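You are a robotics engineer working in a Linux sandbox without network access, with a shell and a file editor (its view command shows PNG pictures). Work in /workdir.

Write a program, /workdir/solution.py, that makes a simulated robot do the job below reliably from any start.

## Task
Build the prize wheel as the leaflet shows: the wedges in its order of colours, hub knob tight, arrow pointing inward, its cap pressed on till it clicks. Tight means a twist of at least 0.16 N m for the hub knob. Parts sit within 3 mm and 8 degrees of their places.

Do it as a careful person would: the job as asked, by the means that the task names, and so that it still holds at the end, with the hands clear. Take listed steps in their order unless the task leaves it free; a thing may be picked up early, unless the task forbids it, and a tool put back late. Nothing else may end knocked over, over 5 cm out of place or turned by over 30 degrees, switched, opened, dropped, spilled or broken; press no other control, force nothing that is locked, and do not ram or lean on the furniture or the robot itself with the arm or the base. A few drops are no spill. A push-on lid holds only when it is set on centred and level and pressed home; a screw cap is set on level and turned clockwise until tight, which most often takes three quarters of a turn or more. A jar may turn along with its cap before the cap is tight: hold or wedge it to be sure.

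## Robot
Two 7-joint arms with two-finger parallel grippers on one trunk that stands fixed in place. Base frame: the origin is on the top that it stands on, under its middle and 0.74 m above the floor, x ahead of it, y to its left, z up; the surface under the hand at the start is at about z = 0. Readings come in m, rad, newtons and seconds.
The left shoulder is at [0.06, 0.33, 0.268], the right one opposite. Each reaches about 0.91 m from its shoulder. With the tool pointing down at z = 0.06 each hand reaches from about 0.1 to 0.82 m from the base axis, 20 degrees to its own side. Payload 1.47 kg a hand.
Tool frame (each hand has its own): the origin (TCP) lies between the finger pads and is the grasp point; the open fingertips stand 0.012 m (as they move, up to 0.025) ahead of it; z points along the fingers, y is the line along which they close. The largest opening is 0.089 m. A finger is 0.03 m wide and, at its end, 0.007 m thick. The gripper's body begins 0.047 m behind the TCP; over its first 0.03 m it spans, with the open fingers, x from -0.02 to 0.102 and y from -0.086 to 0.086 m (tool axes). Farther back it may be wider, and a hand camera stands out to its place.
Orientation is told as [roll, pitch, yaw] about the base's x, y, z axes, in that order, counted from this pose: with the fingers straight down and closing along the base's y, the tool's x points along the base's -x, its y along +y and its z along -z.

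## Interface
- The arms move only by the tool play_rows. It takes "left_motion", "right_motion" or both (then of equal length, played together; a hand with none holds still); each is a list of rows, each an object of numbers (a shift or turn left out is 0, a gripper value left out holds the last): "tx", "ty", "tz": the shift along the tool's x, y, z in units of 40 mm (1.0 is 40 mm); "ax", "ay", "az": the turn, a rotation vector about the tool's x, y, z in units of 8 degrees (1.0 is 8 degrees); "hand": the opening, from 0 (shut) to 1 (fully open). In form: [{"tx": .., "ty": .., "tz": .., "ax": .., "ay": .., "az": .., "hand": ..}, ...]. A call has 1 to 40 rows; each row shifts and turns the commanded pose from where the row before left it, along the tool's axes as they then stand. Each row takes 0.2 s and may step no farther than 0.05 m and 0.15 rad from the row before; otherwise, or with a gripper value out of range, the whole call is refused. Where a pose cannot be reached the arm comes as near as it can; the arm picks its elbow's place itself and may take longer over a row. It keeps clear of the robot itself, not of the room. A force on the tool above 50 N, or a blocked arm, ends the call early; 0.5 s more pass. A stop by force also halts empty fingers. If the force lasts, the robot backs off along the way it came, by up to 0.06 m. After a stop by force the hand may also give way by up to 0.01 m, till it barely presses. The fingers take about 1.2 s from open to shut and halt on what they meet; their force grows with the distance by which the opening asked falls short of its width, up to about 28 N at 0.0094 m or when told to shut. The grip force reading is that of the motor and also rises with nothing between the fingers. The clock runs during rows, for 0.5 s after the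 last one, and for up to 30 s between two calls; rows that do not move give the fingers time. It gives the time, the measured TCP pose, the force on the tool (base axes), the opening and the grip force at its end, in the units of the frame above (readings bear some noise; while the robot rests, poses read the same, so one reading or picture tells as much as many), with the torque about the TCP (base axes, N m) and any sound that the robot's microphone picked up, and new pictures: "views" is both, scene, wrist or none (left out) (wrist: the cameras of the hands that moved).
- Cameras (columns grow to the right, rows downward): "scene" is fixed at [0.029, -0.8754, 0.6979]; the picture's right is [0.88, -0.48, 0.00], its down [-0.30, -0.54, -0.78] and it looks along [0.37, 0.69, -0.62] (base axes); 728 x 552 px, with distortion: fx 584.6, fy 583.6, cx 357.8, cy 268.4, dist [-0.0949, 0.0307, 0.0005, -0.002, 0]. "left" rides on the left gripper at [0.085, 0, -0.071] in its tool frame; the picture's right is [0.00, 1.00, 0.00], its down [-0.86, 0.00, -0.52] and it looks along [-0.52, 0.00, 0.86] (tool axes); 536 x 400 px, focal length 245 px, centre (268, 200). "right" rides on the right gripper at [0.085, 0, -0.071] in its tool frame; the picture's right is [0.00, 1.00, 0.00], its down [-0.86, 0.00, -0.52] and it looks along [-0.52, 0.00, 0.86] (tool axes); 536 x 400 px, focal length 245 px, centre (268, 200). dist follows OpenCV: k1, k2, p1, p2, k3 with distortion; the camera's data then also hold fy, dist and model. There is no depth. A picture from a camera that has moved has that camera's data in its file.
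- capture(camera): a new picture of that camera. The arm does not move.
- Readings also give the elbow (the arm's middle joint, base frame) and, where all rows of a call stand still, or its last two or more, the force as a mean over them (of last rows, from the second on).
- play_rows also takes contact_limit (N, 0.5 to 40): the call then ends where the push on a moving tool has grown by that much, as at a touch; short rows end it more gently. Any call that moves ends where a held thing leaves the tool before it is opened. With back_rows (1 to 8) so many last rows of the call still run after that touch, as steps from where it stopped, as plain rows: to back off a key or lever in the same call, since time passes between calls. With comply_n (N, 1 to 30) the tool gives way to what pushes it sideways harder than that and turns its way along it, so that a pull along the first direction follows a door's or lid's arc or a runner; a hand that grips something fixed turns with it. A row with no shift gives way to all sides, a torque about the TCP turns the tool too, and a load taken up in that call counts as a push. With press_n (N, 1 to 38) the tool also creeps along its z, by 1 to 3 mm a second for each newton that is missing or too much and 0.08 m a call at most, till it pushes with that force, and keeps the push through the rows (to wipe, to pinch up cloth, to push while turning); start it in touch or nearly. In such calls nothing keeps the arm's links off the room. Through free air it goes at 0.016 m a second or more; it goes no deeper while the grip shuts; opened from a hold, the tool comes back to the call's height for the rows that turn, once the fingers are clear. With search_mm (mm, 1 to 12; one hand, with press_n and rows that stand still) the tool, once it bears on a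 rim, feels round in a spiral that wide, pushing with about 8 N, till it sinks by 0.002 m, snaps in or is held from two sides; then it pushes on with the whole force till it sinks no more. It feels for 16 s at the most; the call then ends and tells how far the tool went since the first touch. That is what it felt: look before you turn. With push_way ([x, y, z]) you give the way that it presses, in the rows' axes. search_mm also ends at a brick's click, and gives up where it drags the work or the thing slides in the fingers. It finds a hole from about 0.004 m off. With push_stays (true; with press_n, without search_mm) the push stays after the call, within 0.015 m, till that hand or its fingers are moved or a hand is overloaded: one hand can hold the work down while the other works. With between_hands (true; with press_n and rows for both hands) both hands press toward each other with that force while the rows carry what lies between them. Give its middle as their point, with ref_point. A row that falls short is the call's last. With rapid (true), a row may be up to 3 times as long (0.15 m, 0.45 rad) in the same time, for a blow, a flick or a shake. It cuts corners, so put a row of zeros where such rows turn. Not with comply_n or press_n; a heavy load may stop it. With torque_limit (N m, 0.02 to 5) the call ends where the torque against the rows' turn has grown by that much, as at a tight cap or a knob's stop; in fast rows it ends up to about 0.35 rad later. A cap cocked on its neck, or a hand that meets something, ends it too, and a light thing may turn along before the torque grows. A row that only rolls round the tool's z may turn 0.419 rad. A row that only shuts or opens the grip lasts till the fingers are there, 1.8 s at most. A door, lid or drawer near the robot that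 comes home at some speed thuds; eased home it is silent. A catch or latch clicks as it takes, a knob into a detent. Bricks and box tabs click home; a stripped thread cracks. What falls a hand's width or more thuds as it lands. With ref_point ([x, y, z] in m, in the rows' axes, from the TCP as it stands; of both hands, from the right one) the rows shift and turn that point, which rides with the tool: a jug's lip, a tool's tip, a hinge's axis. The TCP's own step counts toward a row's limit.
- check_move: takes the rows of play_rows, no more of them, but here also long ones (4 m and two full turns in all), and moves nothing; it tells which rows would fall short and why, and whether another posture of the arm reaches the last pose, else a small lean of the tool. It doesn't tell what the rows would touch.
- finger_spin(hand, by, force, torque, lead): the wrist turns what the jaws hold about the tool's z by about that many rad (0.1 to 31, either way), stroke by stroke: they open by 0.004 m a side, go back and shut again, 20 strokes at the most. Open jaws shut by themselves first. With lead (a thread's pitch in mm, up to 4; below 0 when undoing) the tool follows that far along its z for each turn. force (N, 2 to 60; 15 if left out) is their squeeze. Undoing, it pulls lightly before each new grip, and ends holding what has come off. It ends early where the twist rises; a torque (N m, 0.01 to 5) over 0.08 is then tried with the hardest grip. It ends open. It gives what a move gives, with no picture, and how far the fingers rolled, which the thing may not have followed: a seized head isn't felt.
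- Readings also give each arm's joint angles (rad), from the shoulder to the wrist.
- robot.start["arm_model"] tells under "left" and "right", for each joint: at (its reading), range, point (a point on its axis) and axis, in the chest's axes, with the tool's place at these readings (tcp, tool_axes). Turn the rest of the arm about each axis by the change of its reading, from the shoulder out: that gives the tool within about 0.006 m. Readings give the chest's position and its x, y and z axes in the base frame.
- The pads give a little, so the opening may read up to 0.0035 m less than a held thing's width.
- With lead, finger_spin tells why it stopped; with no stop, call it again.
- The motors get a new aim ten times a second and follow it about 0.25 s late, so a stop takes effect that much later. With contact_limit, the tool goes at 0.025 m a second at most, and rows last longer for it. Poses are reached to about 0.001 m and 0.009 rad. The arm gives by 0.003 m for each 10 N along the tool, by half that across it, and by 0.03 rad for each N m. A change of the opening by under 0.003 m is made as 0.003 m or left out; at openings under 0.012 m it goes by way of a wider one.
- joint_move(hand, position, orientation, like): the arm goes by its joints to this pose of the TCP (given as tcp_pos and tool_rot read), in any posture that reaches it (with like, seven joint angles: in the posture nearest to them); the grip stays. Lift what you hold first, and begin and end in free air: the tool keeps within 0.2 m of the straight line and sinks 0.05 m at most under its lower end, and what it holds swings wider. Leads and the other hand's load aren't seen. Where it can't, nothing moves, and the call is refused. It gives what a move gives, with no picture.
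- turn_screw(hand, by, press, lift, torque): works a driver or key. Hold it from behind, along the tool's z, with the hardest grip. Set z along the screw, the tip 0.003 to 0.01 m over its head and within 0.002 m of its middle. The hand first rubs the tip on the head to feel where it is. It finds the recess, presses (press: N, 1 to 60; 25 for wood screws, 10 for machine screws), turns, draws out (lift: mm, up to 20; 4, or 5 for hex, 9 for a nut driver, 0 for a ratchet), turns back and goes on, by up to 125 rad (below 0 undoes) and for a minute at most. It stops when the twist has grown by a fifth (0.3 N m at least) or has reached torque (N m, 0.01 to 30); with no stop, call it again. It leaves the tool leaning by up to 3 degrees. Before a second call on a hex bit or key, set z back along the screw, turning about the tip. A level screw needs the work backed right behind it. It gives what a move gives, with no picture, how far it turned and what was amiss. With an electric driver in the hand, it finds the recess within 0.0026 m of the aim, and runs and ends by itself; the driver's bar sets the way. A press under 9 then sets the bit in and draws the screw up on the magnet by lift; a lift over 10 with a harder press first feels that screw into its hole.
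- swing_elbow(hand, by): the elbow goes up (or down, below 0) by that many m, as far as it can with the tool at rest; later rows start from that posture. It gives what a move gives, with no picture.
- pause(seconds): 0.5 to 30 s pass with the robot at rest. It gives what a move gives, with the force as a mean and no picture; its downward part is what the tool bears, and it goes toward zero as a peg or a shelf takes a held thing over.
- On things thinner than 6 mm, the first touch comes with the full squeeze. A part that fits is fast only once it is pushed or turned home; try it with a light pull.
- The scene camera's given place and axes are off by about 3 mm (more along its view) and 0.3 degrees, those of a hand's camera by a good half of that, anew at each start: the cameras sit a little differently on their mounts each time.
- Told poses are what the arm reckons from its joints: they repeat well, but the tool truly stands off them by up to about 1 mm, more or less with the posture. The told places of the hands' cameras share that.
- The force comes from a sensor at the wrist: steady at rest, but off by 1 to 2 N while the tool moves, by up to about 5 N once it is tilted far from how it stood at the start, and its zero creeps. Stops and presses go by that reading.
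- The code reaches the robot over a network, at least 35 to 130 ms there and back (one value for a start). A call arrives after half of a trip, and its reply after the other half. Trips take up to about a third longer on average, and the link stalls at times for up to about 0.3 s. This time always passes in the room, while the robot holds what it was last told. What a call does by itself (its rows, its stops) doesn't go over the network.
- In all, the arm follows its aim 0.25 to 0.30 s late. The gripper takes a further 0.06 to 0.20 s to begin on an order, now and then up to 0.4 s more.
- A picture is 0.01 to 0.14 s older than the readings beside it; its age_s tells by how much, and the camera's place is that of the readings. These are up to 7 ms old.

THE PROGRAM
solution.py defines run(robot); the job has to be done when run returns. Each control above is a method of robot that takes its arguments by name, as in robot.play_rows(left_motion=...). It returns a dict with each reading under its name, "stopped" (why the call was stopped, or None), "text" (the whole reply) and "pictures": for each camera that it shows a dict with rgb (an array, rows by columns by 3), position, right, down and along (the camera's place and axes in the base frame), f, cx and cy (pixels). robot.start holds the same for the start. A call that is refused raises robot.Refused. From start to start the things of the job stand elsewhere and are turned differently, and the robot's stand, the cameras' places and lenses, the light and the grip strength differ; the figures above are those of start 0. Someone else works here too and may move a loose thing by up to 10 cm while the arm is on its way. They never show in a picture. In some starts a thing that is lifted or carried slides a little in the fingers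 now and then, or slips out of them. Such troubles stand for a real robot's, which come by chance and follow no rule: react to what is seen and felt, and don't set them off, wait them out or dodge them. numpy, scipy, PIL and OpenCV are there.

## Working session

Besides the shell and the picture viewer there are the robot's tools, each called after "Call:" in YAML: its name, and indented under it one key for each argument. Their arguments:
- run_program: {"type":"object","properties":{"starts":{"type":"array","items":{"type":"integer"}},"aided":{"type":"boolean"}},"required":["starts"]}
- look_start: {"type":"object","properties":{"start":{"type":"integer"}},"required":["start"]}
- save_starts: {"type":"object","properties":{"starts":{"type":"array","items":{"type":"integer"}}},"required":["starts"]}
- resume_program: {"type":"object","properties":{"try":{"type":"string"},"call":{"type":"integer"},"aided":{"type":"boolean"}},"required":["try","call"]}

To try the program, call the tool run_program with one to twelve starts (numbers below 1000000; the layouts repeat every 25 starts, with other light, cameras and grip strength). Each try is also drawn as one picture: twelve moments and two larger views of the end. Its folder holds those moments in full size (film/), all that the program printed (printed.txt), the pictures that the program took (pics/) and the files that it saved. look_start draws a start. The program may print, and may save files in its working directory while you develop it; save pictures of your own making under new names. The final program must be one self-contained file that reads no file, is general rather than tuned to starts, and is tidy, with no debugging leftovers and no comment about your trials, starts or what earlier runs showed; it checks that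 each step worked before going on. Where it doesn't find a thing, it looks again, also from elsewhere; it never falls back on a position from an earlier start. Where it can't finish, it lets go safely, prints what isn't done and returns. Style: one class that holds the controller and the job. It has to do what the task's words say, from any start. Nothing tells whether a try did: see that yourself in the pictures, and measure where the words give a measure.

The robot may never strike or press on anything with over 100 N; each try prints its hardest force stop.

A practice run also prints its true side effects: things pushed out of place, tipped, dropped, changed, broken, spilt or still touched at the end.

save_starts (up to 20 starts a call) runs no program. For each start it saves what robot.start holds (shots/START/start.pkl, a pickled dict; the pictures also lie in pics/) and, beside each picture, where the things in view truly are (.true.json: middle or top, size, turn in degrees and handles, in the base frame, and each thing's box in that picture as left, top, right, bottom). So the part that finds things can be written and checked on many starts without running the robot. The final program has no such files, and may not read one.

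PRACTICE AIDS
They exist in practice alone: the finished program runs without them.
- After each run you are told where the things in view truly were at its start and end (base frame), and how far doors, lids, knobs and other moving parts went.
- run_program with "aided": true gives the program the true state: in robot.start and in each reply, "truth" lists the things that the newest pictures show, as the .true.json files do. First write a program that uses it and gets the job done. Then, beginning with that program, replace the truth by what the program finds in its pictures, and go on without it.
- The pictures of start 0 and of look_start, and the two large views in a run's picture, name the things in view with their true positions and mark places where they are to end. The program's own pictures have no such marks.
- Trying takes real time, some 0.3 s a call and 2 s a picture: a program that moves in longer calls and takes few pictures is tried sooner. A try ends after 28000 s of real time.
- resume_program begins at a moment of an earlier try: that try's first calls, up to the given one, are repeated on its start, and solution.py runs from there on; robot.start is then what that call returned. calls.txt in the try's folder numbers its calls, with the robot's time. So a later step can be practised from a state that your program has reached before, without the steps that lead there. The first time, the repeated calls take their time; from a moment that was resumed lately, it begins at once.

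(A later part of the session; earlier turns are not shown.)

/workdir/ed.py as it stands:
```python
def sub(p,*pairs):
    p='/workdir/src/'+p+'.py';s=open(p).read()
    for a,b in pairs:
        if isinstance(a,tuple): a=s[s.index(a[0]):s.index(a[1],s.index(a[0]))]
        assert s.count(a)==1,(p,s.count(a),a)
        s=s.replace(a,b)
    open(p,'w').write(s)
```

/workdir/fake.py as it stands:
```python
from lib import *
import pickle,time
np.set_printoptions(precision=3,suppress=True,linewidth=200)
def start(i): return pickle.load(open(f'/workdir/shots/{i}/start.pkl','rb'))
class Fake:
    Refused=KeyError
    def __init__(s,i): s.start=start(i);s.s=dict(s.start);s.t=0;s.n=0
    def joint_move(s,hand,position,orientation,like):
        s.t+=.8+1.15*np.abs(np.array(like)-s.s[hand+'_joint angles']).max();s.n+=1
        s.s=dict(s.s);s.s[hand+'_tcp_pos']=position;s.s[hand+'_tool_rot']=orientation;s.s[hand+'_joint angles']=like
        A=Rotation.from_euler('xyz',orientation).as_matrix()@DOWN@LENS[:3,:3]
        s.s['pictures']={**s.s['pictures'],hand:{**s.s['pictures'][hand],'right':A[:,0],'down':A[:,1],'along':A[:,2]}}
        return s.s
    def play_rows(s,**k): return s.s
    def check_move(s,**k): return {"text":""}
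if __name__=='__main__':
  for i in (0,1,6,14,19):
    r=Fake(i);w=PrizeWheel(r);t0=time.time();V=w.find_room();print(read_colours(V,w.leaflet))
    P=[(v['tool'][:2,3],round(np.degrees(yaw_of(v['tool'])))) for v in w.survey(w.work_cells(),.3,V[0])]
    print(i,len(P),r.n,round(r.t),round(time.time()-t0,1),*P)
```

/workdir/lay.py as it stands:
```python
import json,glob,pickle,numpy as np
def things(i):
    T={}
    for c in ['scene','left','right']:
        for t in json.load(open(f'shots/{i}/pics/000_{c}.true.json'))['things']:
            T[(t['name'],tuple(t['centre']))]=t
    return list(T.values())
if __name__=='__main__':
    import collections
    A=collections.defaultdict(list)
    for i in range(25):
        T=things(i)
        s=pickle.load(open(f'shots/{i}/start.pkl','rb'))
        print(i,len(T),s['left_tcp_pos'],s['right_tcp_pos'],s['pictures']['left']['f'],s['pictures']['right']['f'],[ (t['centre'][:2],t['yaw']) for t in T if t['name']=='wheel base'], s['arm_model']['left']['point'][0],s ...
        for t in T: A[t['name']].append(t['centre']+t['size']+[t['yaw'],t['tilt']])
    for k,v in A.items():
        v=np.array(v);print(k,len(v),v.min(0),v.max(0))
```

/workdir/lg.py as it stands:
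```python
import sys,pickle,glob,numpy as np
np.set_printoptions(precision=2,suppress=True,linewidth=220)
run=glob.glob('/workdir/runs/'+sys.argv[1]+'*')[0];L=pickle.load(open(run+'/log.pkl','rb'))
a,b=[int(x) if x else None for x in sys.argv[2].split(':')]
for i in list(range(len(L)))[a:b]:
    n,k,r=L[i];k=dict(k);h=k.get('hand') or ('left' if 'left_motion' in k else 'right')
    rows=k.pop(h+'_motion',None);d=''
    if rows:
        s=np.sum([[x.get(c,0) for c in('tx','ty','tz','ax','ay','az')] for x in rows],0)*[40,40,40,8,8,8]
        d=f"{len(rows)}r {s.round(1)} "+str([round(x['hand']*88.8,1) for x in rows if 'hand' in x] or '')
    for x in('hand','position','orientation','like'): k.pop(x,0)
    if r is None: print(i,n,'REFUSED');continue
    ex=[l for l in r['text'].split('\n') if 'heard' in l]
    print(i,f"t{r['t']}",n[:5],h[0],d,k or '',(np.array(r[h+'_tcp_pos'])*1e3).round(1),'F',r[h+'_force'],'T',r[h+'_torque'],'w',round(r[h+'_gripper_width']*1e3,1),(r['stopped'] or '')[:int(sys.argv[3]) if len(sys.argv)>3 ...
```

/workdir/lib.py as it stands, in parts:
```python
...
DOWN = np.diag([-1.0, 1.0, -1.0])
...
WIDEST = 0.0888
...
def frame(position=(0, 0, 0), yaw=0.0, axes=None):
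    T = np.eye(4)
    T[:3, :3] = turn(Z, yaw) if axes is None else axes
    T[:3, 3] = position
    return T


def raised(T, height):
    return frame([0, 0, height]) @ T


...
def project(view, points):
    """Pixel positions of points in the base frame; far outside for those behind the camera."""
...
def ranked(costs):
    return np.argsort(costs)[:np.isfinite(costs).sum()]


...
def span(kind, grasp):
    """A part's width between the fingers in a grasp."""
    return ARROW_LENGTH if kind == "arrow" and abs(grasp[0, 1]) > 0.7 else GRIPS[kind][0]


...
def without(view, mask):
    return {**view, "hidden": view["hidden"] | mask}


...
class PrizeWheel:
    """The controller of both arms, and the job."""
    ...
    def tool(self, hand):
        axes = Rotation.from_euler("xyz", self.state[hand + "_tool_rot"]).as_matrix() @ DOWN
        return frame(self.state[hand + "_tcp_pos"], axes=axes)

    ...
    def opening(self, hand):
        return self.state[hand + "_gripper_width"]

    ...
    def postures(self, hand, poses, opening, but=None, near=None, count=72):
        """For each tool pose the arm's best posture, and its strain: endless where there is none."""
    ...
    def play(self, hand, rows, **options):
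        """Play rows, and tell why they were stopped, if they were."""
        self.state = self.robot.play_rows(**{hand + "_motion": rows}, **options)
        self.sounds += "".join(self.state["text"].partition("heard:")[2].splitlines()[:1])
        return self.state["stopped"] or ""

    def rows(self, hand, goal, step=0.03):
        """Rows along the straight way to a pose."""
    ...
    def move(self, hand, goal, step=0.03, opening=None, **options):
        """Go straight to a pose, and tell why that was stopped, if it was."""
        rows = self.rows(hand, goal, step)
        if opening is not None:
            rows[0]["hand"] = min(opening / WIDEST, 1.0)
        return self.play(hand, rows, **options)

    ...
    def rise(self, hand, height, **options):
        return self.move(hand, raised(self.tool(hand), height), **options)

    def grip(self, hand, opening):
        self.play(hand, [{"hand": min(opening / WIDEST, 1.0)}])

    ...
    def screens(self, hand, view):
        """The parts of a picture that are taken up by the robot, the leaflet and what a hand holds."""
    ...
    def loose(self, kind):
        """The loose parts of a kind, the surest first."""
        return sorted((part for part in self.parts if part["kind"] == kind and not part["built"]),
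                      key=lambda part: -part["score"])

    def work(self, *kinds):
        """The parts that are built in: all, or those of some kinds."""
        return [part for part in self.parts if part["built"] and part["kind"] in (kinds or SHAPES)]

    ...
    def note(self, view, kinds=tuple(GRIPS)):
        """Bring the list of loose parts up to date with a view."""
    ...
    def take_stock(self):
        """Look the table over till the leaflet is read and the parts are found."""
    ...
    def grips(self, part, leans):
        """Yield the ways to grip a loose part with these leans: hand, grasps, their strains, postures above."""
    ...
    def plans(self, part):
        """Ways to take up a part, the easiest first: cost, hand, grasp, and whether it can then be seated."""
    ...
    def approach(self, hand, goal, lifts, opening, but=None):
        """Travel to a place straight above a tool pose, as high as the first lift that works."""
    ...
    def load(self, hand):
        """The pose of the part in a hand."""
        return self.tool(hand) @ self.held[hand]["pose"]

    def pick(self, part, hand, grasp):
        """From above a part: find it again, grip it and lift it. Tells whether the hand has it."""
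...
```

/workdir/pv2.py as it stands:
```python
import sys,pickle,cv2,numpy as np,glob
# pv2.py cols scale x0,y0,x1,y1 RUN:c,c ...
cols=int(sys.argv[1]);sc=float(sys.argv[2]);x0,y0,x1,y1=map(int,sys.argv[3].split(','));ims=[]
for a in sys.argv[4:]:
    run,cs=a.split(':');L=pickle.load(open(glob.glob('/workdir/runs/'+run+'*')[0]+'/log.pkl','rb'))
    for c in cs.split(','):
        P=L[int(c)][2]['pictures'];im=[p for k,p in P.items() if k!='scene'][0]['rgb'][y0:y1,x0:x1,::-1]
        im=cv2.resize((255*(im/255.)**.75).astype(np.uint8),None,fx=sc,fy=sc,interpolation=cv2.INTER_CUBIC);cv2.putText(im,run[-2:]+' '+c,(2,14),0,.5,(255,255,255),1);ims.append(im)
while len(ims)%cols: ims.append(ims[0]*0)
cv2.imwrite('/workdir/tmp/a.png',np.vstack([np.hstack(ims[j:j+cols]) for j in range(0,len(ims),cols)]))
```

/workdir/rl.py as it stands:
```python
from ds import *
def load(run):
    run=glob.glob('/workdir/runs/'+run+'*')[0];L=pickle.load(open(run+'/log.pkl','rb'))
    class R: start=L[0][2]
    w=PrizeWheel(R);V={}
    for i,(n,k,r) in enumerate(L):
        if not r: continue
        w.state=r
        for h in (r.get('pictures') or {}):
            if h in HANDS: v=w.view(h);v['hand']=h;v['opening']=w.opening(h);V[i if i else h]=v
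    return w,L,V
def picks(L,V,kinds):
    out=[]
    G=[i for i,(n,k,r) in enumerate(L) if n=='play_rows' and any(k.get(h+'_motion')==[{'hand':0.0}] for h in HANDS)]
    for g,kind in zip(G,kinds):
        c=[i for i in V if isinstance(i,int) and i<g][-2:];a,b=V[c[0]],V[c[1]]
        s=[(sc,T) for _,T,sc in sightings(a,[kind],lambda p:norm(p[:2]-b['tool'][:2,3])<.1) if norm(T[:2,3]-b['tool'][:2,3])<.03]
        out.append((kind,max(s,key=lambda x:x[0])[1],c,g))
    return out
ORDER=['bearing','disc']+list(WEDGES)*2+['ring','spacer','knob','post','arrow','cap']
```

```bash
cd /workdir && cat ed.py build.sh && cp -r src src_v2 && python3 - <<'E'
from ed import sub
sub('ctl',('''        poses = np.array([frame([*shoulder[:2], 0.33], np.sign(shoulder[1]) * bearing)
                          @ frame([radius, 0, 0], np.pi) @ frame(axes=DOWN)
                          for bearing in np.arange(-0.3, 2.0, 0.3) for radius in (0.3, 0.45, 0.58)])
        q, costs = self.postures(hand, poses, self.opening(hand))
''','''        poses = np.array([frame([*shoulder[:2], height], np.sign(shoulder[1]) * bearing)
                          @ frame([radius, 0, 0], yaw) @ frame(axes=DOWN)
                          for bearing, radius, height, yaw in product(np.arange(-0.3, 2.0, 0.3), (0.23, 0.3, 0.45, 0.58),
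                                                                      (0.33, 0.45), (np.pi, 1.2, -1.2))])
        q, costs = self.postures(hand, poses, self.opening(hand), count=48)
'''),('''        for k in ranked(costs)[:6]:
            route = self.route(hand, q[k], blockers)''','''        for k in ranked(costs)[:10]:
            route = self.route(hand, q[k], blockers)'''))
E
./build.sh dev_job.py && time python3 t13.py 14 9
```

```text
def sub(p,*pairs):
    p='/workdir/src/'+p+'.py';s=open(p).read()
    for a,b in pairs:
        if isinstance(a,tuple): a=s[s.index(a[0]):s.index(a[1],s.index(a[0]))]
        assert s.count(a)==1,(p,s.count(a),a)
        s=s.replace(a,b)
    open(p,'w').write(s)
#!/bin/bash
cd /workdir
cat src/head.py src/geo.py <(echo; echo) src/kin.py src/parts.py src/see.py src/leaf.py src/ctl.py src/survey.py $(ls src/job.py 2>/dev/null) > lib.py
cat lib.py "$@" > solution.py
python3 -c "import ast;ast.parse(open('solution.py').read())"
14 moves 40 102s cpu 27 bear r2.1 | disc r1.0 | red l0.9 | purp r2.1 | yell r5.4/-0.2 | teal r1.5 | red r1.4 | purp r2.9/0.2 | yell r1.7 | teal r1.6/-0.2 | ring r1.0 | spac r9.3/0.8R r0.2 | knob r0.1 | post r0.2 | arro r0.8 | cap?
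9 moves 47 109s cpu 10 bear? | disc r1.1 | red l0.9 | purp l2.1/-0.2 | yell l5.0/-0.3 | teal l1.2 | red l1.2 | purp l1.7 | yell r5.4/-0.3 | teal l1.3 | ring r1.0 | spac? | knob r0.1 | post l0.2 | arro r0.8 | cap r8.0/-0.3
real	0m39.559s
user	0m41.908s
sys	0m5.017s
```

```bash
cd /workdir && cat dev_x2.py; ls shots/0 pics | head; python3 -c "
import json,glob
f=glob.glob('shots/0/pics/*scene.true.json')+glob.glob('shots/0/*scene.true.json')+glob.glob('pics/*scene.true.json');print(f[:3]);d=json.load(open(f[0]));print(json.dumps(d)[:1500])"; tail -30 runs/022_start67/printed.txt | cut -c1-250
```

```text
def long_rows(w,hand,goal):
    c=inv(w.tool(hand))@goal;spin=Rotation.from_matrix(c[:3,:3]).as_rotvec()
    return [dict(zip(("tx","ty","tz","ax","ay","az"),map(float,np.r_[c[:3,3]/.04,np.degrees(spin)/8])))]
def build(w):
    part=w.loose('arrow')[0];print(vec(part['pose']),w.joints('left'),w.joints('right'))
    for hand in HANDS:
        for name,extra in (('across',np.eye(4)),('along',frame([.02,0,0],np.pi/2))):
            for lean in (0,-.2,.2,-.4,.35,-.6,-.8):
                for j,g in enumerate(grasps('arrow',lean)):
                    G=part['pose']@extra@g
                    r=w.robot.check_move(**{hand+'_motion':long_rows(w,hand,G)})
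                    q,c=w.postures(hand,G[None],.042 if name=='across' else .08,part,count=180)
                    print(hand,name,lean,j,c.round(1),'|',r['text'].replace('\n',' ')[:420])
PrizeWheel.build=build
pics:

shots/0:
pics
start.pkl
['shots/0/pics/000_scene.true.json']
{"time_s": 0.0, "things": [{"name": "wheel base", "centre": [0.414, -0.045, 0.042], "size": [0.24, 0.24, 0.083], "yaw": -78.0, "tilt": 0, "foot_top_z": [0.0, 0.083], "box": [239, 205, 411, 315]}, {"name": "thrust bearing", "centre": [0.422, -0.3, 0.006], "size": [0.038, 0.038, 0.012], "yaw": 61.0, "tilt": 0, "foot_top_z": [0.0, 0.012], "box": [385, 326, 408, 347]}, {"name": "wheel disc", "centre": [0.59, -0.381, 0.015], "size": [0.216, 0.216, 0.03], "yaw": 79.0, "tilt": 0, "foot_top_z": [0.0, 0.03], "box": [442, 288, 572, 384]}, {"name": "teal wedge", "centre": [0.378, 0.171, 0.013], "size": [0.081, 0.073, 0.026], "yaw": -76.0, "tilt": 0, "foot_top_z": [0.0, 0.026], "box": [253, 200, 289, 223]}, {"name": "yellow wedge", "centre": [0.177, 0.492, 0.013], "size": [0.081, 0.073, 0.026], "yaw": -154.0, "tilt": 0, "foot_top_z": [0.0, 0.026], "box": [122, 162, 157, 180]}, {"name": "purple wedge", "centre": [0.544, 0.268, 0.013], "size": [0.081, 0.073, 0.026], "yaw": 179.0, "tilt": 0, "foot_top_z": [0.0, 0.026], "box": [297, 167, 332, 183]}, {"name": "red wedge", "centre": [0.273, 0.298, 0.013], "size": [0.081, 0.073, 0.026], "yaw": -6.0, "tilt": 0, "foot_top_z": [0.0, 0.026], "box": [185, 183, 222, 202]}, {"name": "teal wedge", "centre": [0.535, 0.374, 0.013], "size": [0.081, 0.073, 0.026], "yaw": 165.0, "tilt": 0, "foot_top_z": [0.0, 0.026], "box": [279, 148, 311, 165]}, {"name": "yellow wedge", "centre": [0.156, 0.169, 0.013], "size": [0.081, 0.073, 0.026], "yaw": 11.0, "tilt": 0,
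wall 903 cpu 33 built 12                               ^^^^^^^^^^^^^^^^^^^^^^^^^^^^
KeyboardInterrupt: lost spacer
```

```bash
cd /workdir && sed -n 158,180p runs/022_start67/out.txt | cut -c1-200; python3 lg.py 022_start67 276:292 | cut -c1-200; ls runs/022_start67/film runs/022_start67/pics | tail -32
```

```text
   sight disc 0.69 [ 0.  -0.   0.1 -0.2  0.3 -0.5] 32.7
   lower 0 [-0.   0.3 -1.  -0.4 -1.2 -1.7] [0.0, -0.2, 0.7] [0.05, -0.01, 0.02] stopped in row 2
   sight disc 0.78 [ 0.  -0.1  0.1  0.4 -0.4  2.8] 32.7
   shows ring 0.93 0.36 [ 0.4  0.1 -0.7  0.   0.  -0.2] 73
t=441.0 c275 spacer left 0.37 direct lean 0.0 yaw -0.39
   seen 0.91 [-1.4  1.6 -0.   0.  -0.  -0. ]
   at grasp 0.78 [ 180.4 -134.2    0.1    0.    -0.    -0. ] [ 0.1  0.1 -0.1  2.   2.   3.7] 
STOPPED 283 joint_move stopped (left hand): the held thing left the tool; the commanded pose is now the measured one
   LOST spacer [  348.1    43.2   131.8 -1102.9  2939.    -10.3] 
   looked for spacer []
   looked for spacer []
   looked for spacer []
   looked for spacer []
   looked for spacer []
   looked for spacer []
   looked for spacer []
   looked for spacer []
   looked for spacer []
   looked for spacer []
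   looked for spacer []
SETBACK lost spacer 310
Traceback (most recent call last):
  File "solution.py", line 1666, in run
276 t446.4 joint l   [ 181.  -136.   121.2] F [0.2, -0.2, 0.2] T [0.01, 0.03, 0.02] w 88.3 
310_right.json
310_right.png
312_right.json
312_right.png
316_right.json
316_right.png
320_left.json
320_left.png
322_left.json
322_left.png
331_left.json
331_left.png
333_right.json
333_right.png
336_left.json
336_left.png
338_left.json
338_left.png
340_right.json
340_right.png
343_left.json
343_left.png
345_left.json
345_left.png
347_right.json
347_right.png
349_right.json
349_right.png
351_right.json
351_right.png
353_left.json
353_left.pngTraceback (most recent call last):
  File "/workdir/lg.py", line 14, in <module>
    print(i,f"t{r['t']}",n[:5],h[0],d,k or '',(np.array(r[h+'_tcp_pos'])*1e3).round(1),'F',r[h+'_force'],'T',r[h+'_torque'],'w',round(r[h+'_gripper_width']*1e3,1),(r['stopped'] or '')[:int(sys.argv[3]) if len(sys.argv)>3 else 130],*ex)
                ~^^^^^
KeyError: 't'
```

```bash
cd /workdir && cat > dev_x3.py <<'E'
NAMES={'bearing':'bearing','ring':'ring','spacer':'spacer','knob':'knob','post':'post','arrow':'arrow','cap':'cap'}
def build(w):
    w.take_stock();w.last_seen=w.work('base')[0]['pose'][:3,3];rng=np.random.default_rng(1)
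    for kind in ['bearing','red','purple','ring','spacer','knob','post','arrow','cap']:
        for rep in range(4):
            try:
                if not w.loose(kind): break
                part=w.loose(kind)[0]
                for cost,hand,grasp,direct in w.plans(part)[:8]:
                    if w.approach(hand,part['pose']@grasp,(.095,.07),span(kind,grasp)+.022,part): break
                else: break
                if not w.pick(part,hand,grasp): continue
                at=w.load(hand);a=rng.uniform(0,6.28);v=(.0,.02,.04,.03)[rep];d=np.array([np.cos(a),np.sin(a),0])*v
                w.rise(hand,0.095-at[2,3]+(.03 if rep==3 else 0));T=w.tool(hand)
                w.move(hand,frame(-3*d)@T);rows=w.rows(hand,frame(1*d)@T,v+.001 if v else .03);rows=(rows+[{}]*4)[:5]
                rows[1]=dict(rows[1],hand=min(1,(w.opening(hand)+.012)/WIDEST));w.held[hand]=None
                w.play(hand,rows);w.grip(hand,WIDEST);w.move(hand,raised(T,.08));w.play(hand,[{}]*4,views='both')
                for t in w.state['truth']['things'] if isinstance(w.state['truth'],dict) else w.state['truth']:
                    if kind in t['name'] and norm(np.array(t['centre'][:2])-at[:2,3])<.25: print('DROP',kind,rep,v,'c',len(LOG)-1,t['centre'],'moved',(np.array(t['centre'][:2])-at[:2,3]).round(3),'tilt',t['tilt'],t['foot_top_z'])
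                view=w.view(hand);w.note(without(view,w.screens(hand,view)))
            except RuntimeError as e: print(e);break
PrizeWheel.build=build
E
./build.sh dev_job.py dev_x3.py
```

```text
(no output)
```

Call:
run_program:
  starts: [0,3]
  aided: true

```text
start 0: the program ran to its end; ended at 54 s after 33 calls; force stops 0; side effects: none; picture: runs/023_start0/film.png
truly, at the start (base frame, m): wheel base middle [0.414, -0.045, 0.042], turned -78.0 degrees; thrust bearing middle [0.422, -0.3, 0.006], turned 61.0 degrees; wheel disc middle [0.59, -0.381, 0.015], turned 79.0 degrees; teal wedge middle [0.378, 0.171, 0.013], turned -76.0 degrees; yellow wedge middle [0.177, 0.492, 0.013], turned -154.0 degrees; purple wedge middle [0.544, 0.268, 0.013], turned 179.0 degrees; red wedge middle [0.273, 0.298, 0.013], turned -6.0 degrees; teal wedge middle [0.535, 0.374, 0.013], turned 165.0 degrees; yellow wedge middle [0.156, 0.169, 0.013], turned 11.0 degrees; purple wedge middle [0.411, 0.297, 0.013], turned -162.0 degrees; red wedge middle [0.368, 0.504, 0.013], turned -98.0 degrees; keeper ring middle [0.155, -0.19, 0.006], turned 153.0 degrees; brass spacer middle [0.321, -0.236, 0.005], turned 4.0 degrees; pointer post middle [0.486, 0.157, 0.037], turned -58.0 degrees; pointer arrow middle [0.404, -0.533, 0.005], turned -116.0 degrees; hub knob middle [0.231, -0.299, 0.014], turned 12.0 degrees
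truly, at the end (base frame, m): wheel base middle [0.414, -0.045, 0.042], turned -78.0 degrees; thrust bearing middle [0.454, -0.228, 0.006], turned 71.0 degrees; wheel disc middle [0.59, -0.381, 0.015], turned 79.0 degrees; teal wedge middle [0.378, 0.171, 0.013], turned -76.0 degrees; yellow wedge middle [0.177, 0.492, 0.013], turned -154.0 degrees; purple wedge middle [0.544, 0.268, 0.013], turned 179.0 degrees; red wedge middle [0.273, 0.298, 0.013], turned -6.0 degrees; teal wedge middle [0.535, 0.374, 0.013], turned 165.0 degrees; yellow wedge middle [0.156, 0.169, 0.013], turned 11.0 degrees; purple wedge middle [0.411, 0.297, 0.013], turned -162.0 degrees; red wedge middle [0.368, 0.504, 0.013], turned -98.0 degrees; keeper ring middle [0.155, -0.19, 0.006], turned 153.0 degrees; brass spacer middle [0.321, -0.236, 0.005], turned 4.0 degrees; pointer post middle [0.486, 0.157, 0.037], turned -58.0 degrees; pointer arrow middle [0.404, -0.533, 0.005], turned -116.0 degrees; hub knob middle [0.231, -0.299, 0.014], turned 12.0 degrees
wall 98 cpu 13 built 1 nchor in SEATS else 0)])
        ~~~~~~~~~~~~~~~~~^^^
IndexError: list index out of range

start 3: the program ran to its end; ended at 52 s after 32 calls; force stops 0; side effects: none; picture: runs/023_start3/film.png
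truly, at the start (base frame, m): wheel base middle [0.381, 0.086, 0.042], turned -89.0 degrees; thrust bearing middle [0.276, -0.453, 0.006], turned -124.0 degrees; wheel disc middle [0.444, -0.2, 0.015], turned -80.0 degrees; teal wedge middle [0.287, 0.276, 0.013], turned 17.0 degrees; yellow wedge middle [0.272, 0.475, 0.013], turned -88.0 degrees; purple wedge middle [0.621, 0.379, 0.013], turned -6.0 degrees; red wedge middle [0.412, 0.383, 0.013], turned 111.0 degrees; teal wedge middle [0.556, 0.533, 0.013], turned 96.0 degrees; yellow wedge middle [0.173, 0.092, 0.013], turned -115.0 degrees; purple wedge middle [0.149, 0.249, 0.013], turned -90.0 degrees; red wedge middle [0.393, 0.514, 0.013], turned -15.0 degrees; keeper ring middle [0.142, -0.133, 0.006], turned 84.0 degrees; brass spacer middle [0.264, -0.221, 0.005], turned -56.0 degrees; pointer post middle [0.428, 0.263, 0.037], turned -74.0 degrees; pointer arrow middle [0.457, -0.404, 0.005], turned -57.0 degrees; hub knob middle [0.61, -0.381, 0.014], turned -161.0 degrees
truly, at the end (base frame, m): wheel base middle [0.381, 0.086, 0.042], turned -89.0 degrees; thrust bearing middle [0.225, -0.436, 0.006], turned 89.0 degrees; wheel disc middle [0.444, -0.2, 0.015], turned -80.0 degrees; teal wedge middle [0.287, 0.276, 0.013], turned 17.0 degrees; yellow wedge middle [0.272, 0.475, 0.013], turned -88.0 degrees; purple wedge middle [0.621, 0.379, 0.013], turned -6.0 degrees; red wedge middle [0.412, 0.383, 0.013], turned 111.0 degrees; teal wedge middle [0.556, 0.533, 0.013], turned 96.0 degrees; yellow wedge middle [0.173, 0.092, 0.013], turned -115.0 degrees; purple wedge middle [0.149, 0.249, 0.013], turned -90.0 degrees; red wedge middle [0.393, 0.514, 0.013], turned -15.0 degrees; keeper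 ring middle [0.142, -0.133, 0.006], turned 84.0 degrees; brass spacer middle [0.264, -0.221, 0.005], turned -56.0 degrees; pointer post middle [0.428, 0.263, 0.037], turned -74.0 degrees; pointer arrow middle [0.457, -0.404, 0.005], turned -57.0 degrees; hub knob middle [0.61, -0.381, 0.014], turned -161.0 degrees
wall 90 cpu 12 built 1 nchor in SEATS else 0)])
        ~~~~~~~~~~~~~~~~~^^^
IndexError: list index out of range
```

```bash
cd /workdir && grep DROP runs/023_*/out.txt; python3 - <<'E'
s=open('dev_x3.py').read()
s=s.replace("for cost,hand,grasp,direct in w.plans(part)[:8]:","for cost,hand,grasp in sorted([(c[k],h,p[k]) for h,p,c,_ in w.grips(part,(0,-.2,.2)) for k in ranked(c)[:3]],key=lambda x:x[0])[:6]:").replace("['bearing','red'","['red'")
open('dev_x3.py','w').write(s)
E
./build.sh dev_job.py dev_x3.py
```

```text
runs/023_start0/out.txt:DROP bearing 2 0.04 c 33 [0.454, -0.228, 0.006] moved [0.041 0.007] tilt 0 [0.0, 0.012]
runs/023_start3/out.txt:DROP bearing 2 0.04 c 32 [0.225, -0.436, 0.006] moved [ 0.04  -0.029] tilt 180 [0.0, 0.012]
```

Call:
run_program:
  starts: [0,3]
  aided: true

```text
start 0: the program ran to its end; ended at 519 s after 370 calls; force stops 0; side effects: none; picture: runs/024_start0/film.png
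truly, at the start (base frame, m): wheel base middle [0.414, -0.045, 0.042], turned -78.0 degrees; thrust bearing middle [0.422, -0.3, 0.006], turned 61.0 degrees; wheel disc middle [0.59, -0.381, 0.015], turned 79.0 degrees; teal wedge middle [0.378, 0.171, 0.013], turned -76.0 degrees; yellow wedge middle [0.177, 0.492, 0.013], turned -154.0 degrees; purple wedge middle [0.544, 0.268, 0.013], turned 179.0 degrees; red wedge middle [0.273, 0.298, 0.013], turned -6.0 degrees; teal wedge middle [0.535, 0.374, 0.013], turned 165.0 degrees; yellow wedge middle [0.156, 0.169, 0.013], turned 11.0 degrees; purple wedge middle [0.411, 0.297, 0.013], turned -162.0 degrees; red wedge middle [0.368, 0.504, 0.013], turned -98.0 degrees; keeper ring middle [0.155, -0.19, 0.006], turned 153.0 degrees; brass spacer middle [0.321, -0.236, 0.005], turned 4.0 degrees; pointer post middle [0.486, 0.157, 0.037], turned -58.0 degrees; pointer arrow middle [0.404, -0.533, 0.005], turned -116.0 degrees; hub knob middle [0.231, -0.299, 0.014], turned 12.0 degrees
truly, at the end (base frame, m): wheel base middle [0.414, -0.045, 0.042], turned -78.0 degrees; thrust bearing middle [0.422, -0.3, 0.006], turned 61.0 degrees; wheel disc middle [0.59, -0.381, 0.015], turned 79.0 degrees; teal wedge middle [0.378, 0.171, 0.013], turned -76.0 degrees; purple wedge middle [0.425, 0.284, 0.007], turned -54.0 degrees; red wedge middle [0.293, 0.257, 0.007], turned -14.0 degrees; teal wedge middle [0.535, 0.374, 0.013], turned 165.0 degrees; purple wedge middle [0.309, 0.275, 0.03], turned 98.0 degrees; red wedge middle [0.411, 0.479, 0.007], turned -40.0 degrees; keeper ring middle [0.138, -0.132, 0.006], turned 146.0 degrees; brass spacer middle [0.34, -0.277, 0.005], turned -25.0 degrees; pointer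 post middle [0.441, 0.174, 0.008], turned -119.0 degrees; pointer arrow middle [0.501, -0.465, 0.005], turned 132.0 degrees; hub knob middle [0.286, -0.407, 0.014], turned 34.0 degrees; pointer cap middle [0.475, -0.512, 0.01], turned 95.0 degrees; wipes roll middle [0.316, -0.725, 0.047], turned 180.0 degrees
wall 864 cpu 34 built 1 74.5 -512.3    0.1    0.    -0.  1670.5] [-2.5 -0.4 -0.2 -5.  -0.   3.9] 
   WIDTH 0.0163

start 3: the program ran to its end; ended at 421 s after 300 calls; force stops 1, the hardest at 59 N; side effects: none; picture: runs/024_start3/film.png
truly, at the start (base frame, m): wheel base middle [0.381, 0.086, 0.042], turned -89.0 degrees; thrust bearing middle [0.276, -0.453, 0.006], turned -124.0 degrees; wheel disc middle [0.444, -0.2, 0.015], turned -80.0 degrees; teal wedge middle [0.287, 0.276, 0.013], turned 17.0 degrees; yellow wedge middle [0.272, 0.475, 0.013], turned -88.0 degrees; purple wedge middle [0.621, 0.379, 0.013], turned -6.0 degrees; red wedge middle [0.412, 0.383, 0.013], turned 111.0 degrees; teal wedge middle [0.556, 0.533, 0.013], turned 96.0 degrees; yellow wedge middle [0.173, 0.092, 0.013], turned -115.0 degrees; purple wedge middle [0.149, 0.249, 0.013], turned -90.0 degrees; red wedge middle [0.393, 0.514, 0.013], turned -15.0 degrees; keeper ring middle [0.142, -0.133, 0.006], turned 84.0 degrees; brass spacer middle [0.264, -0.221, 0.005], turned -56.0 degrees; pointer post middle [0.428, 0.263, 0.037], turned -74.0 degrees; pointer arrow middle [0.457, -0.404, 0.005], turned -57.0 degrees; hub knob middle [0.61, -0.381, 0.014], turned -161.0 degrees
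truly, at the end (base frame, m): 
wall 722 cpu 31 built 1 t grasp 0.76 [ 300.2 -410.9   -0.1    0.    -0.   413.6] [ 0.4  0.2 -0.3 -3.  -2.  12. ]
```

```bash
cd /workdir && grep -h "DROP\|STOPPED" runs/024_*/out.txt | cut -c1-150
```

```text
DROP red 0 0.0 c 23 [0.273, 0.298, 0.013] moved [-0.09  -0.179] tilt 0 [0.0, 0.026]
DROP red 0 0.0 c 23 [0.378, 0.477, 0.013] moved [ 0.015 -0.   ] tilt 0 [0.0, 0.026]
DROP red 1 0.02 c 36 [0.273, 0.298, 0.013] moved [-0.103 -0.152] tilt 0 [0.0, 0.026]
DROP red 1 0.02 c 36 [0.411, 0.479, 0.007] moved [0.035 0.029] tilt 146 [-0.031, 0.045]
DROP red 2 0.04 c 51 [0.259, 0.275, 0.013] moved [-0.04  -0.018] tilt 0 [0.0, 0.026]
DROP red 2 0.04 c 51 [0.411, 0.479, 0.007] moved [0.112 0.186] tilt 146 [-0.031, 0.045]
DROP red 3 0.03 c 64 [0.297, 0.276, 0.007] moved [0.011 0.007] tilt 146 [-0.031, 0.045]
DROP red 3 0.03 c 64 [0.411, 0.479, 0.007] moved [0.125 0.21 ] tilt 146 [-0.031, 0.045]
DROP purple 0 0.0 c 79 [0.544, 0.268, 0.013] moved [ 0.16 -0.02] tilt 0 [0.0, 0.026]
DROP purple 0 0.0 c 79 [0.391, 0.291, 0.013] moved [0.007 0.003] tilt 0 [0.0, 0.026]
DROP purple 1 0.02 c 93 [0.547, 0.259, 0.013] moved [ 0.031 -0.01 ] tilt 0 [0.0, 0.026]
DROP purple 1 0.02 c 93 [0.391, 0.291, 0.013] moved [-0.125  0.022] tilt 0 [0.0, 0.026]
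DROP purple 2 0.04 c 106 [0.547, 0.259, 0.013] moved [ 0.183 -0.027] tilt 0 [0.0, 0.026]
DROP purple 2 0.04 c 106 [0.309, 0.275, 0.03] moved [-0.055 -0.011] tilt 27 [-0.001, 0.061]
DROP purple 3 0.03 c 119 [0.425, 0.284, 0.007] moved [-0.095  0.027] tilt 146 [-0.031, 0.045]
DROP purple 3 0.03 c 119 [0.309, 0.275, 0.03] moved [-0.211  0.018] tilt 27 [-0.001, 0.061]
DROP ring 0 0.0 c 134 [0.142, -0.175, 0.006] moved [-0.012  0.015] tilt 0 [0.0, 0.011]
DROP ring 1 0.02 c 148 [0.113, -0.169, 0.006] moved [-0.029  0.005] tilt 0 [0.0, 0.011]
DROP ring 2 0.04 c 161 [0.114, -0.121, 0.006] moved [0.001 0.048] tilt 0 [0.0, 0.011]
DROP ring 3 0.03 c 175 [0.138, -0.132, 0.006] moved [ 0.025 -0.011] tilt 0 [0.0, 0.011]
DROP spacer 0 0.0 c 189 [0.317, -0.229, 0.005] moved [-0.004  0.008] tilt 0 [0.0, 0.01]
DROP spacer 1 0.02 c 203 [0.32, -0.212, 0.005] moved [0.003 0.017] tilt 0 [0.0, 0.01]
DROP spacer 2 0.04 c 216 [0.33, -0.274, 0.005] moved [ 0.011 -0.063] tilt 0 [0.0, 0.01]
DROP spacer 3 0.03 c 229 [0.34, -0.277, 0.005] moved [ 0.011 -0.003] tilt 0 [0.0, 0.01]
DROP knob 0 0.0 c 242 [0.286, -0.407, 0.014] moved [ 0.055 -0.108] tilt 180 [0.0, 0.027]
DROP post 0 0.0 c 269 [0.441, 0.174, 0.008] moved [-0.046  0.018] tilt 90 [0.0, 0.016]
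DROP arrow 0 0.0 c 282 [0.433, -0.542, 0.005] moved [0.038 0.009] tilt 180 [0.0, 0.01]
DROP arrow 1 0.02 c 296 [0.443, -0.623, 0.005] moved [ 0.013 -0.061] tilt 180 [0.0, 0.01]
DROP arrow 2 0.04 c 309 [0.446, -0.542, 0.005] moved [0.022 0.076] tilt 0 [0.0, 0.01]
DROP arrow 3 0.03 c 323 [0.501, -0.465, 0.005] moved [0.073 0.067] tilt 0 [0.0, 0.01]
DROP cap 0 0.0 c 337 [0.562, -0.507, 0.008] moved [0.098 0.075] tilt 180 [0.0, 0.017]
DROP cap 1 0.02 c 350 [0.472, -0.513, 0.01] moved [-0.089 -0.005] tilt 90 [0.0, 0.02]
DROP red 0 0.0 c 21 [0.454, 0.414, 0.007] moved [0.053 0.006] tilt 146 [-0.031, 0.045]
DROP red 0 0.0 c 21 [0.393, 0.514, 0.013] moved [-0.008  0.106] tilt 0 [0.0, 0.026]
DROP red 1 0.02 c 35 [0.454, 0.414, 0.007] moved [ 0.034 -0.093] tilt 146 [-0.031, 0.045]
DROP red 1 0.02 c 35 [0.397, 0.52, 0.013] moved [-0.023  0.013] tilt 0 [0.0, 0.026]
DROP red 2 0.04 c 48 [0.454, 0.414, 0.007] moved [ 0.031 -0.098] tilt 146 [-0.031, 0.045]
DROP red 2 0.04 c 48 [0.378, 0.496, 0.013] moved [-0.045 -0.016] tilt 0 [0.0, 0.026]
DROP red 3 0.03 c 61 [0.454, 0.414, 0.007] moved [ 0.05  -0.076] tilt 146 [-0.031, 0.045]
DROP red 3 0.03 c 61 [0.381, 0.492, 0.013] moved [-0.023  0.002] tilt 0 [0.0, 0.026]
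DROP purple 0 0.0 c 75 [0.642, 0.381, 0.013] moved [-0.005  0.006] tilt 0 [0.0, 0.026]
DROP purple 1 0.02 c 88 [0.683, 0.36, 0.013] moved [ 0.015 -0.013] tilt 0 [0.0, 0.026]
DROP purple 2 0.04 c 101 [0.686, 0.362, 0.013] moved [-0.022  0.013] tilt 0 [0.0, 0.026]
STOPPED 110 play_rows stopped in row 4 (left hand): the force on the tool passed its limit at 59 N (the readings are from after the stop); the command
DROP purple 3 0.03 c 114 [0.683, 0.364, 0.013] moved [-0.027  0.013] tilt 0 [0.0, 0.026]
DROP ring 0 0.0 c 129 [0.173, -0.116, 0.006] moved [0.033 0.017] tilt 180 [0.0, 0.011]
DROP ring 1 0.02 c 142 [0.144, -0.124, 0.006] moved [-0.028 -0.008] tilt 180 [0.0, 0.011]
DROP ring 2 0.04 c 155 [0.134, -0.09, 0.006] moved [-0.008  0.033] tilt 180 [0.0, 0.011]
```

```bash
cd /workdir && cat ds.py pv2.py | head -50; python3 - <<'E'
from rl import *
w,L,V=load('024_start0')
items=[(36,[0.411,0.479,0.007]),(106,[0.309,0.275,0.03]),(242,[0.286,-0.407,0.014]),(269,[0.441,0.174,0.008]),(337,[0.562,-0.507,0.008]),(350,[0.472,-0.513,0.01])]
out=[]
for c,p in items:
    for i in [j for j in V if isinstance(j,int) and j>=c][:12]:
        v=V[i];uv=project(v,np.array(p));d=norm(v['pose'][:3,3]-p)
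        if 40<uv[0]<500 and 30<uv[1]<330 and d<.3 and sum(o[0]==c for o in out)<3:
            s=int(245*.06/d) if c not in (337,350,242) else int(245*.03/d);im=cv2.getRectSubPix(v['rgb'],(2*s,2*s),tuple(map(float,uv)));im=cv2.resize(im[:,:,::-1],(260,260),interpolation=cv2.INTER_CUBIC);cv2.putText(im,f'{i} {d:.2f}',(2,14),0,.5,(0,0,255),1);out.append((c,im))
ims=[o[1] for o in out];ims+=[ims[0]*0]*(-len(ims)%5)
cv2.imwrite('tmp/a.png',np.vstack([np.hstack(ims[i:i+5]) for i in range(0,len(ims),5)]))
E
```

```text
from fake import *
from lay import things
import glob
NAME={'wheel base':'base','thrust bearing':'bearing','wheel disc':'disc','keeper ring':'ring','brass spacer':'spacer','pointer post':'post','pointer arrow':'arrow','hub knob':'knob','pointer cap':'cap',**{c+' wedge':c for c in WEDGES}}
def tpose(t):
    k=NAME.get(t['name'],t['name']);T=frame([*t['centre'][:2],t['foot_top_z'][0]],np.radians(t['yaw']))
    if k in WEDGES: T=T@frame([.0878-.0605,0,0])
    if k=='arrow': T=T@frame([.02,0,0],np.pi)
    return k,T
def dedupe(L): return list({(t['name'],tuple(t['centre'])):t for t in L}.values())
def views_of(log,w=None):
    class R: start=log[0][2]
    w=PrizeWheel(R);V=w.find_room()
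    for v,h in zip(V,HANDS): v['hidden']|=w.screens(h,v);v['hand']=h
    for n,k,r in log[1:]:
        w.state=r
        for h in (r.get('pictures') or {}):
            if h in HANDS: v=w.view(h);v['hidden']|=w.screens(h,v);v['hand']=h;V.append(v)
    return w,V
def dataset():
    D={}
    for i in range(25): D[i]=([('start',{},start(i))],things(i))
    for f in sorted(glob.glob('runs/006_*/log.pkl')):
        i=int(f.split('start')[1].split('/')[0]);log=pickle.load(open(f,'rb'))[0]
        D[i]=(log,dedupe(things(i)+[t for _,_,r in log for t in r.get('truth',[])]))
    return D
def sheet(ims,cols,out='/workdir/tmp/a.png'):
    H=max(i.shape[0] for i in ims);W=max(i.shape[1] for i in ims)
    ims=[cv2.copyMakeBorder(i,0,H-i.shape[0],0,W-i.shape[1],0) for i in ims]
    while len(ims)%cols: ims.append(ims[0]*0)
    cv2.imwrite(out,np.vstack([np.hstack(ims[j:j+cols]) for j in range(0,len(ims),cols)]))
def overlay(v,model,T,px=200,text='',size=None,dots=True):
    e=visible_edges(model,T,v)
    if len(e)==0: return np.zeros((px,px,3),np.uint8)
    uv,n=edge_normals(v,T,e);c=(uv.min(0)+uv.max(0))/2;size=size or int(np.ptp(uv,axis=0).max()*1.3+14);sc=px/size
    M=np.array([[sc,0,px/2-c[0]*sc],[0,sc,px/2-c[1]*sc]])
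    im=cv2.warpAffine((255*(v['rgb'][:,:,::-1]/255.)**.75).astype(np.uint8),M,(px,px),flags=cv2.INTER_CUBIC)
    o,s=trace(v,uv,n,2)
    for p,oo,ss in list(zip(uv,o,s))[::2 if px<300 else 1]*dots:
        q=M@[*p,1];cv2.circle(im,(int(q[0]*16),int(q[1]*16)),12,(0,255,0) if abs(oo)<.9 and ss>FAINT_EDGE else (0,0,255),-1,cv2.LINE_AA,4)
    for k,t in enumerate(text.split('\n')): cv2.putText(im,t,(2,12+13*k),0,.42,(0,0,0),3);cv2.putText(im,t,(2,12+13*k),0,.42,(255,255,255),1)
    return im
if __name__=='__main__':
    D=dataset();out={}
    for i,(log,tr) in D.items():
        w,V=views_of(log);tr=[tpose(t) for t in tr];out[i]=(w.leaflet,V,tr)
        if len(log)>1: print(i,len(V),[(k,apply(inv(w.leaflet),T[:3,3])[:2].round(2).tolist()) for k,T in tr if k not in SHAPES],[k for k in SHAPES if k not in dict(tr)],[(inv(LENS)@w.lens[h])[:3,3]*1e3 for h in HANDS])
    pickle.dump(out,open('tmp/ds.pkl','wb'))
    import collections
    S=collections.defaultdict(list)
```

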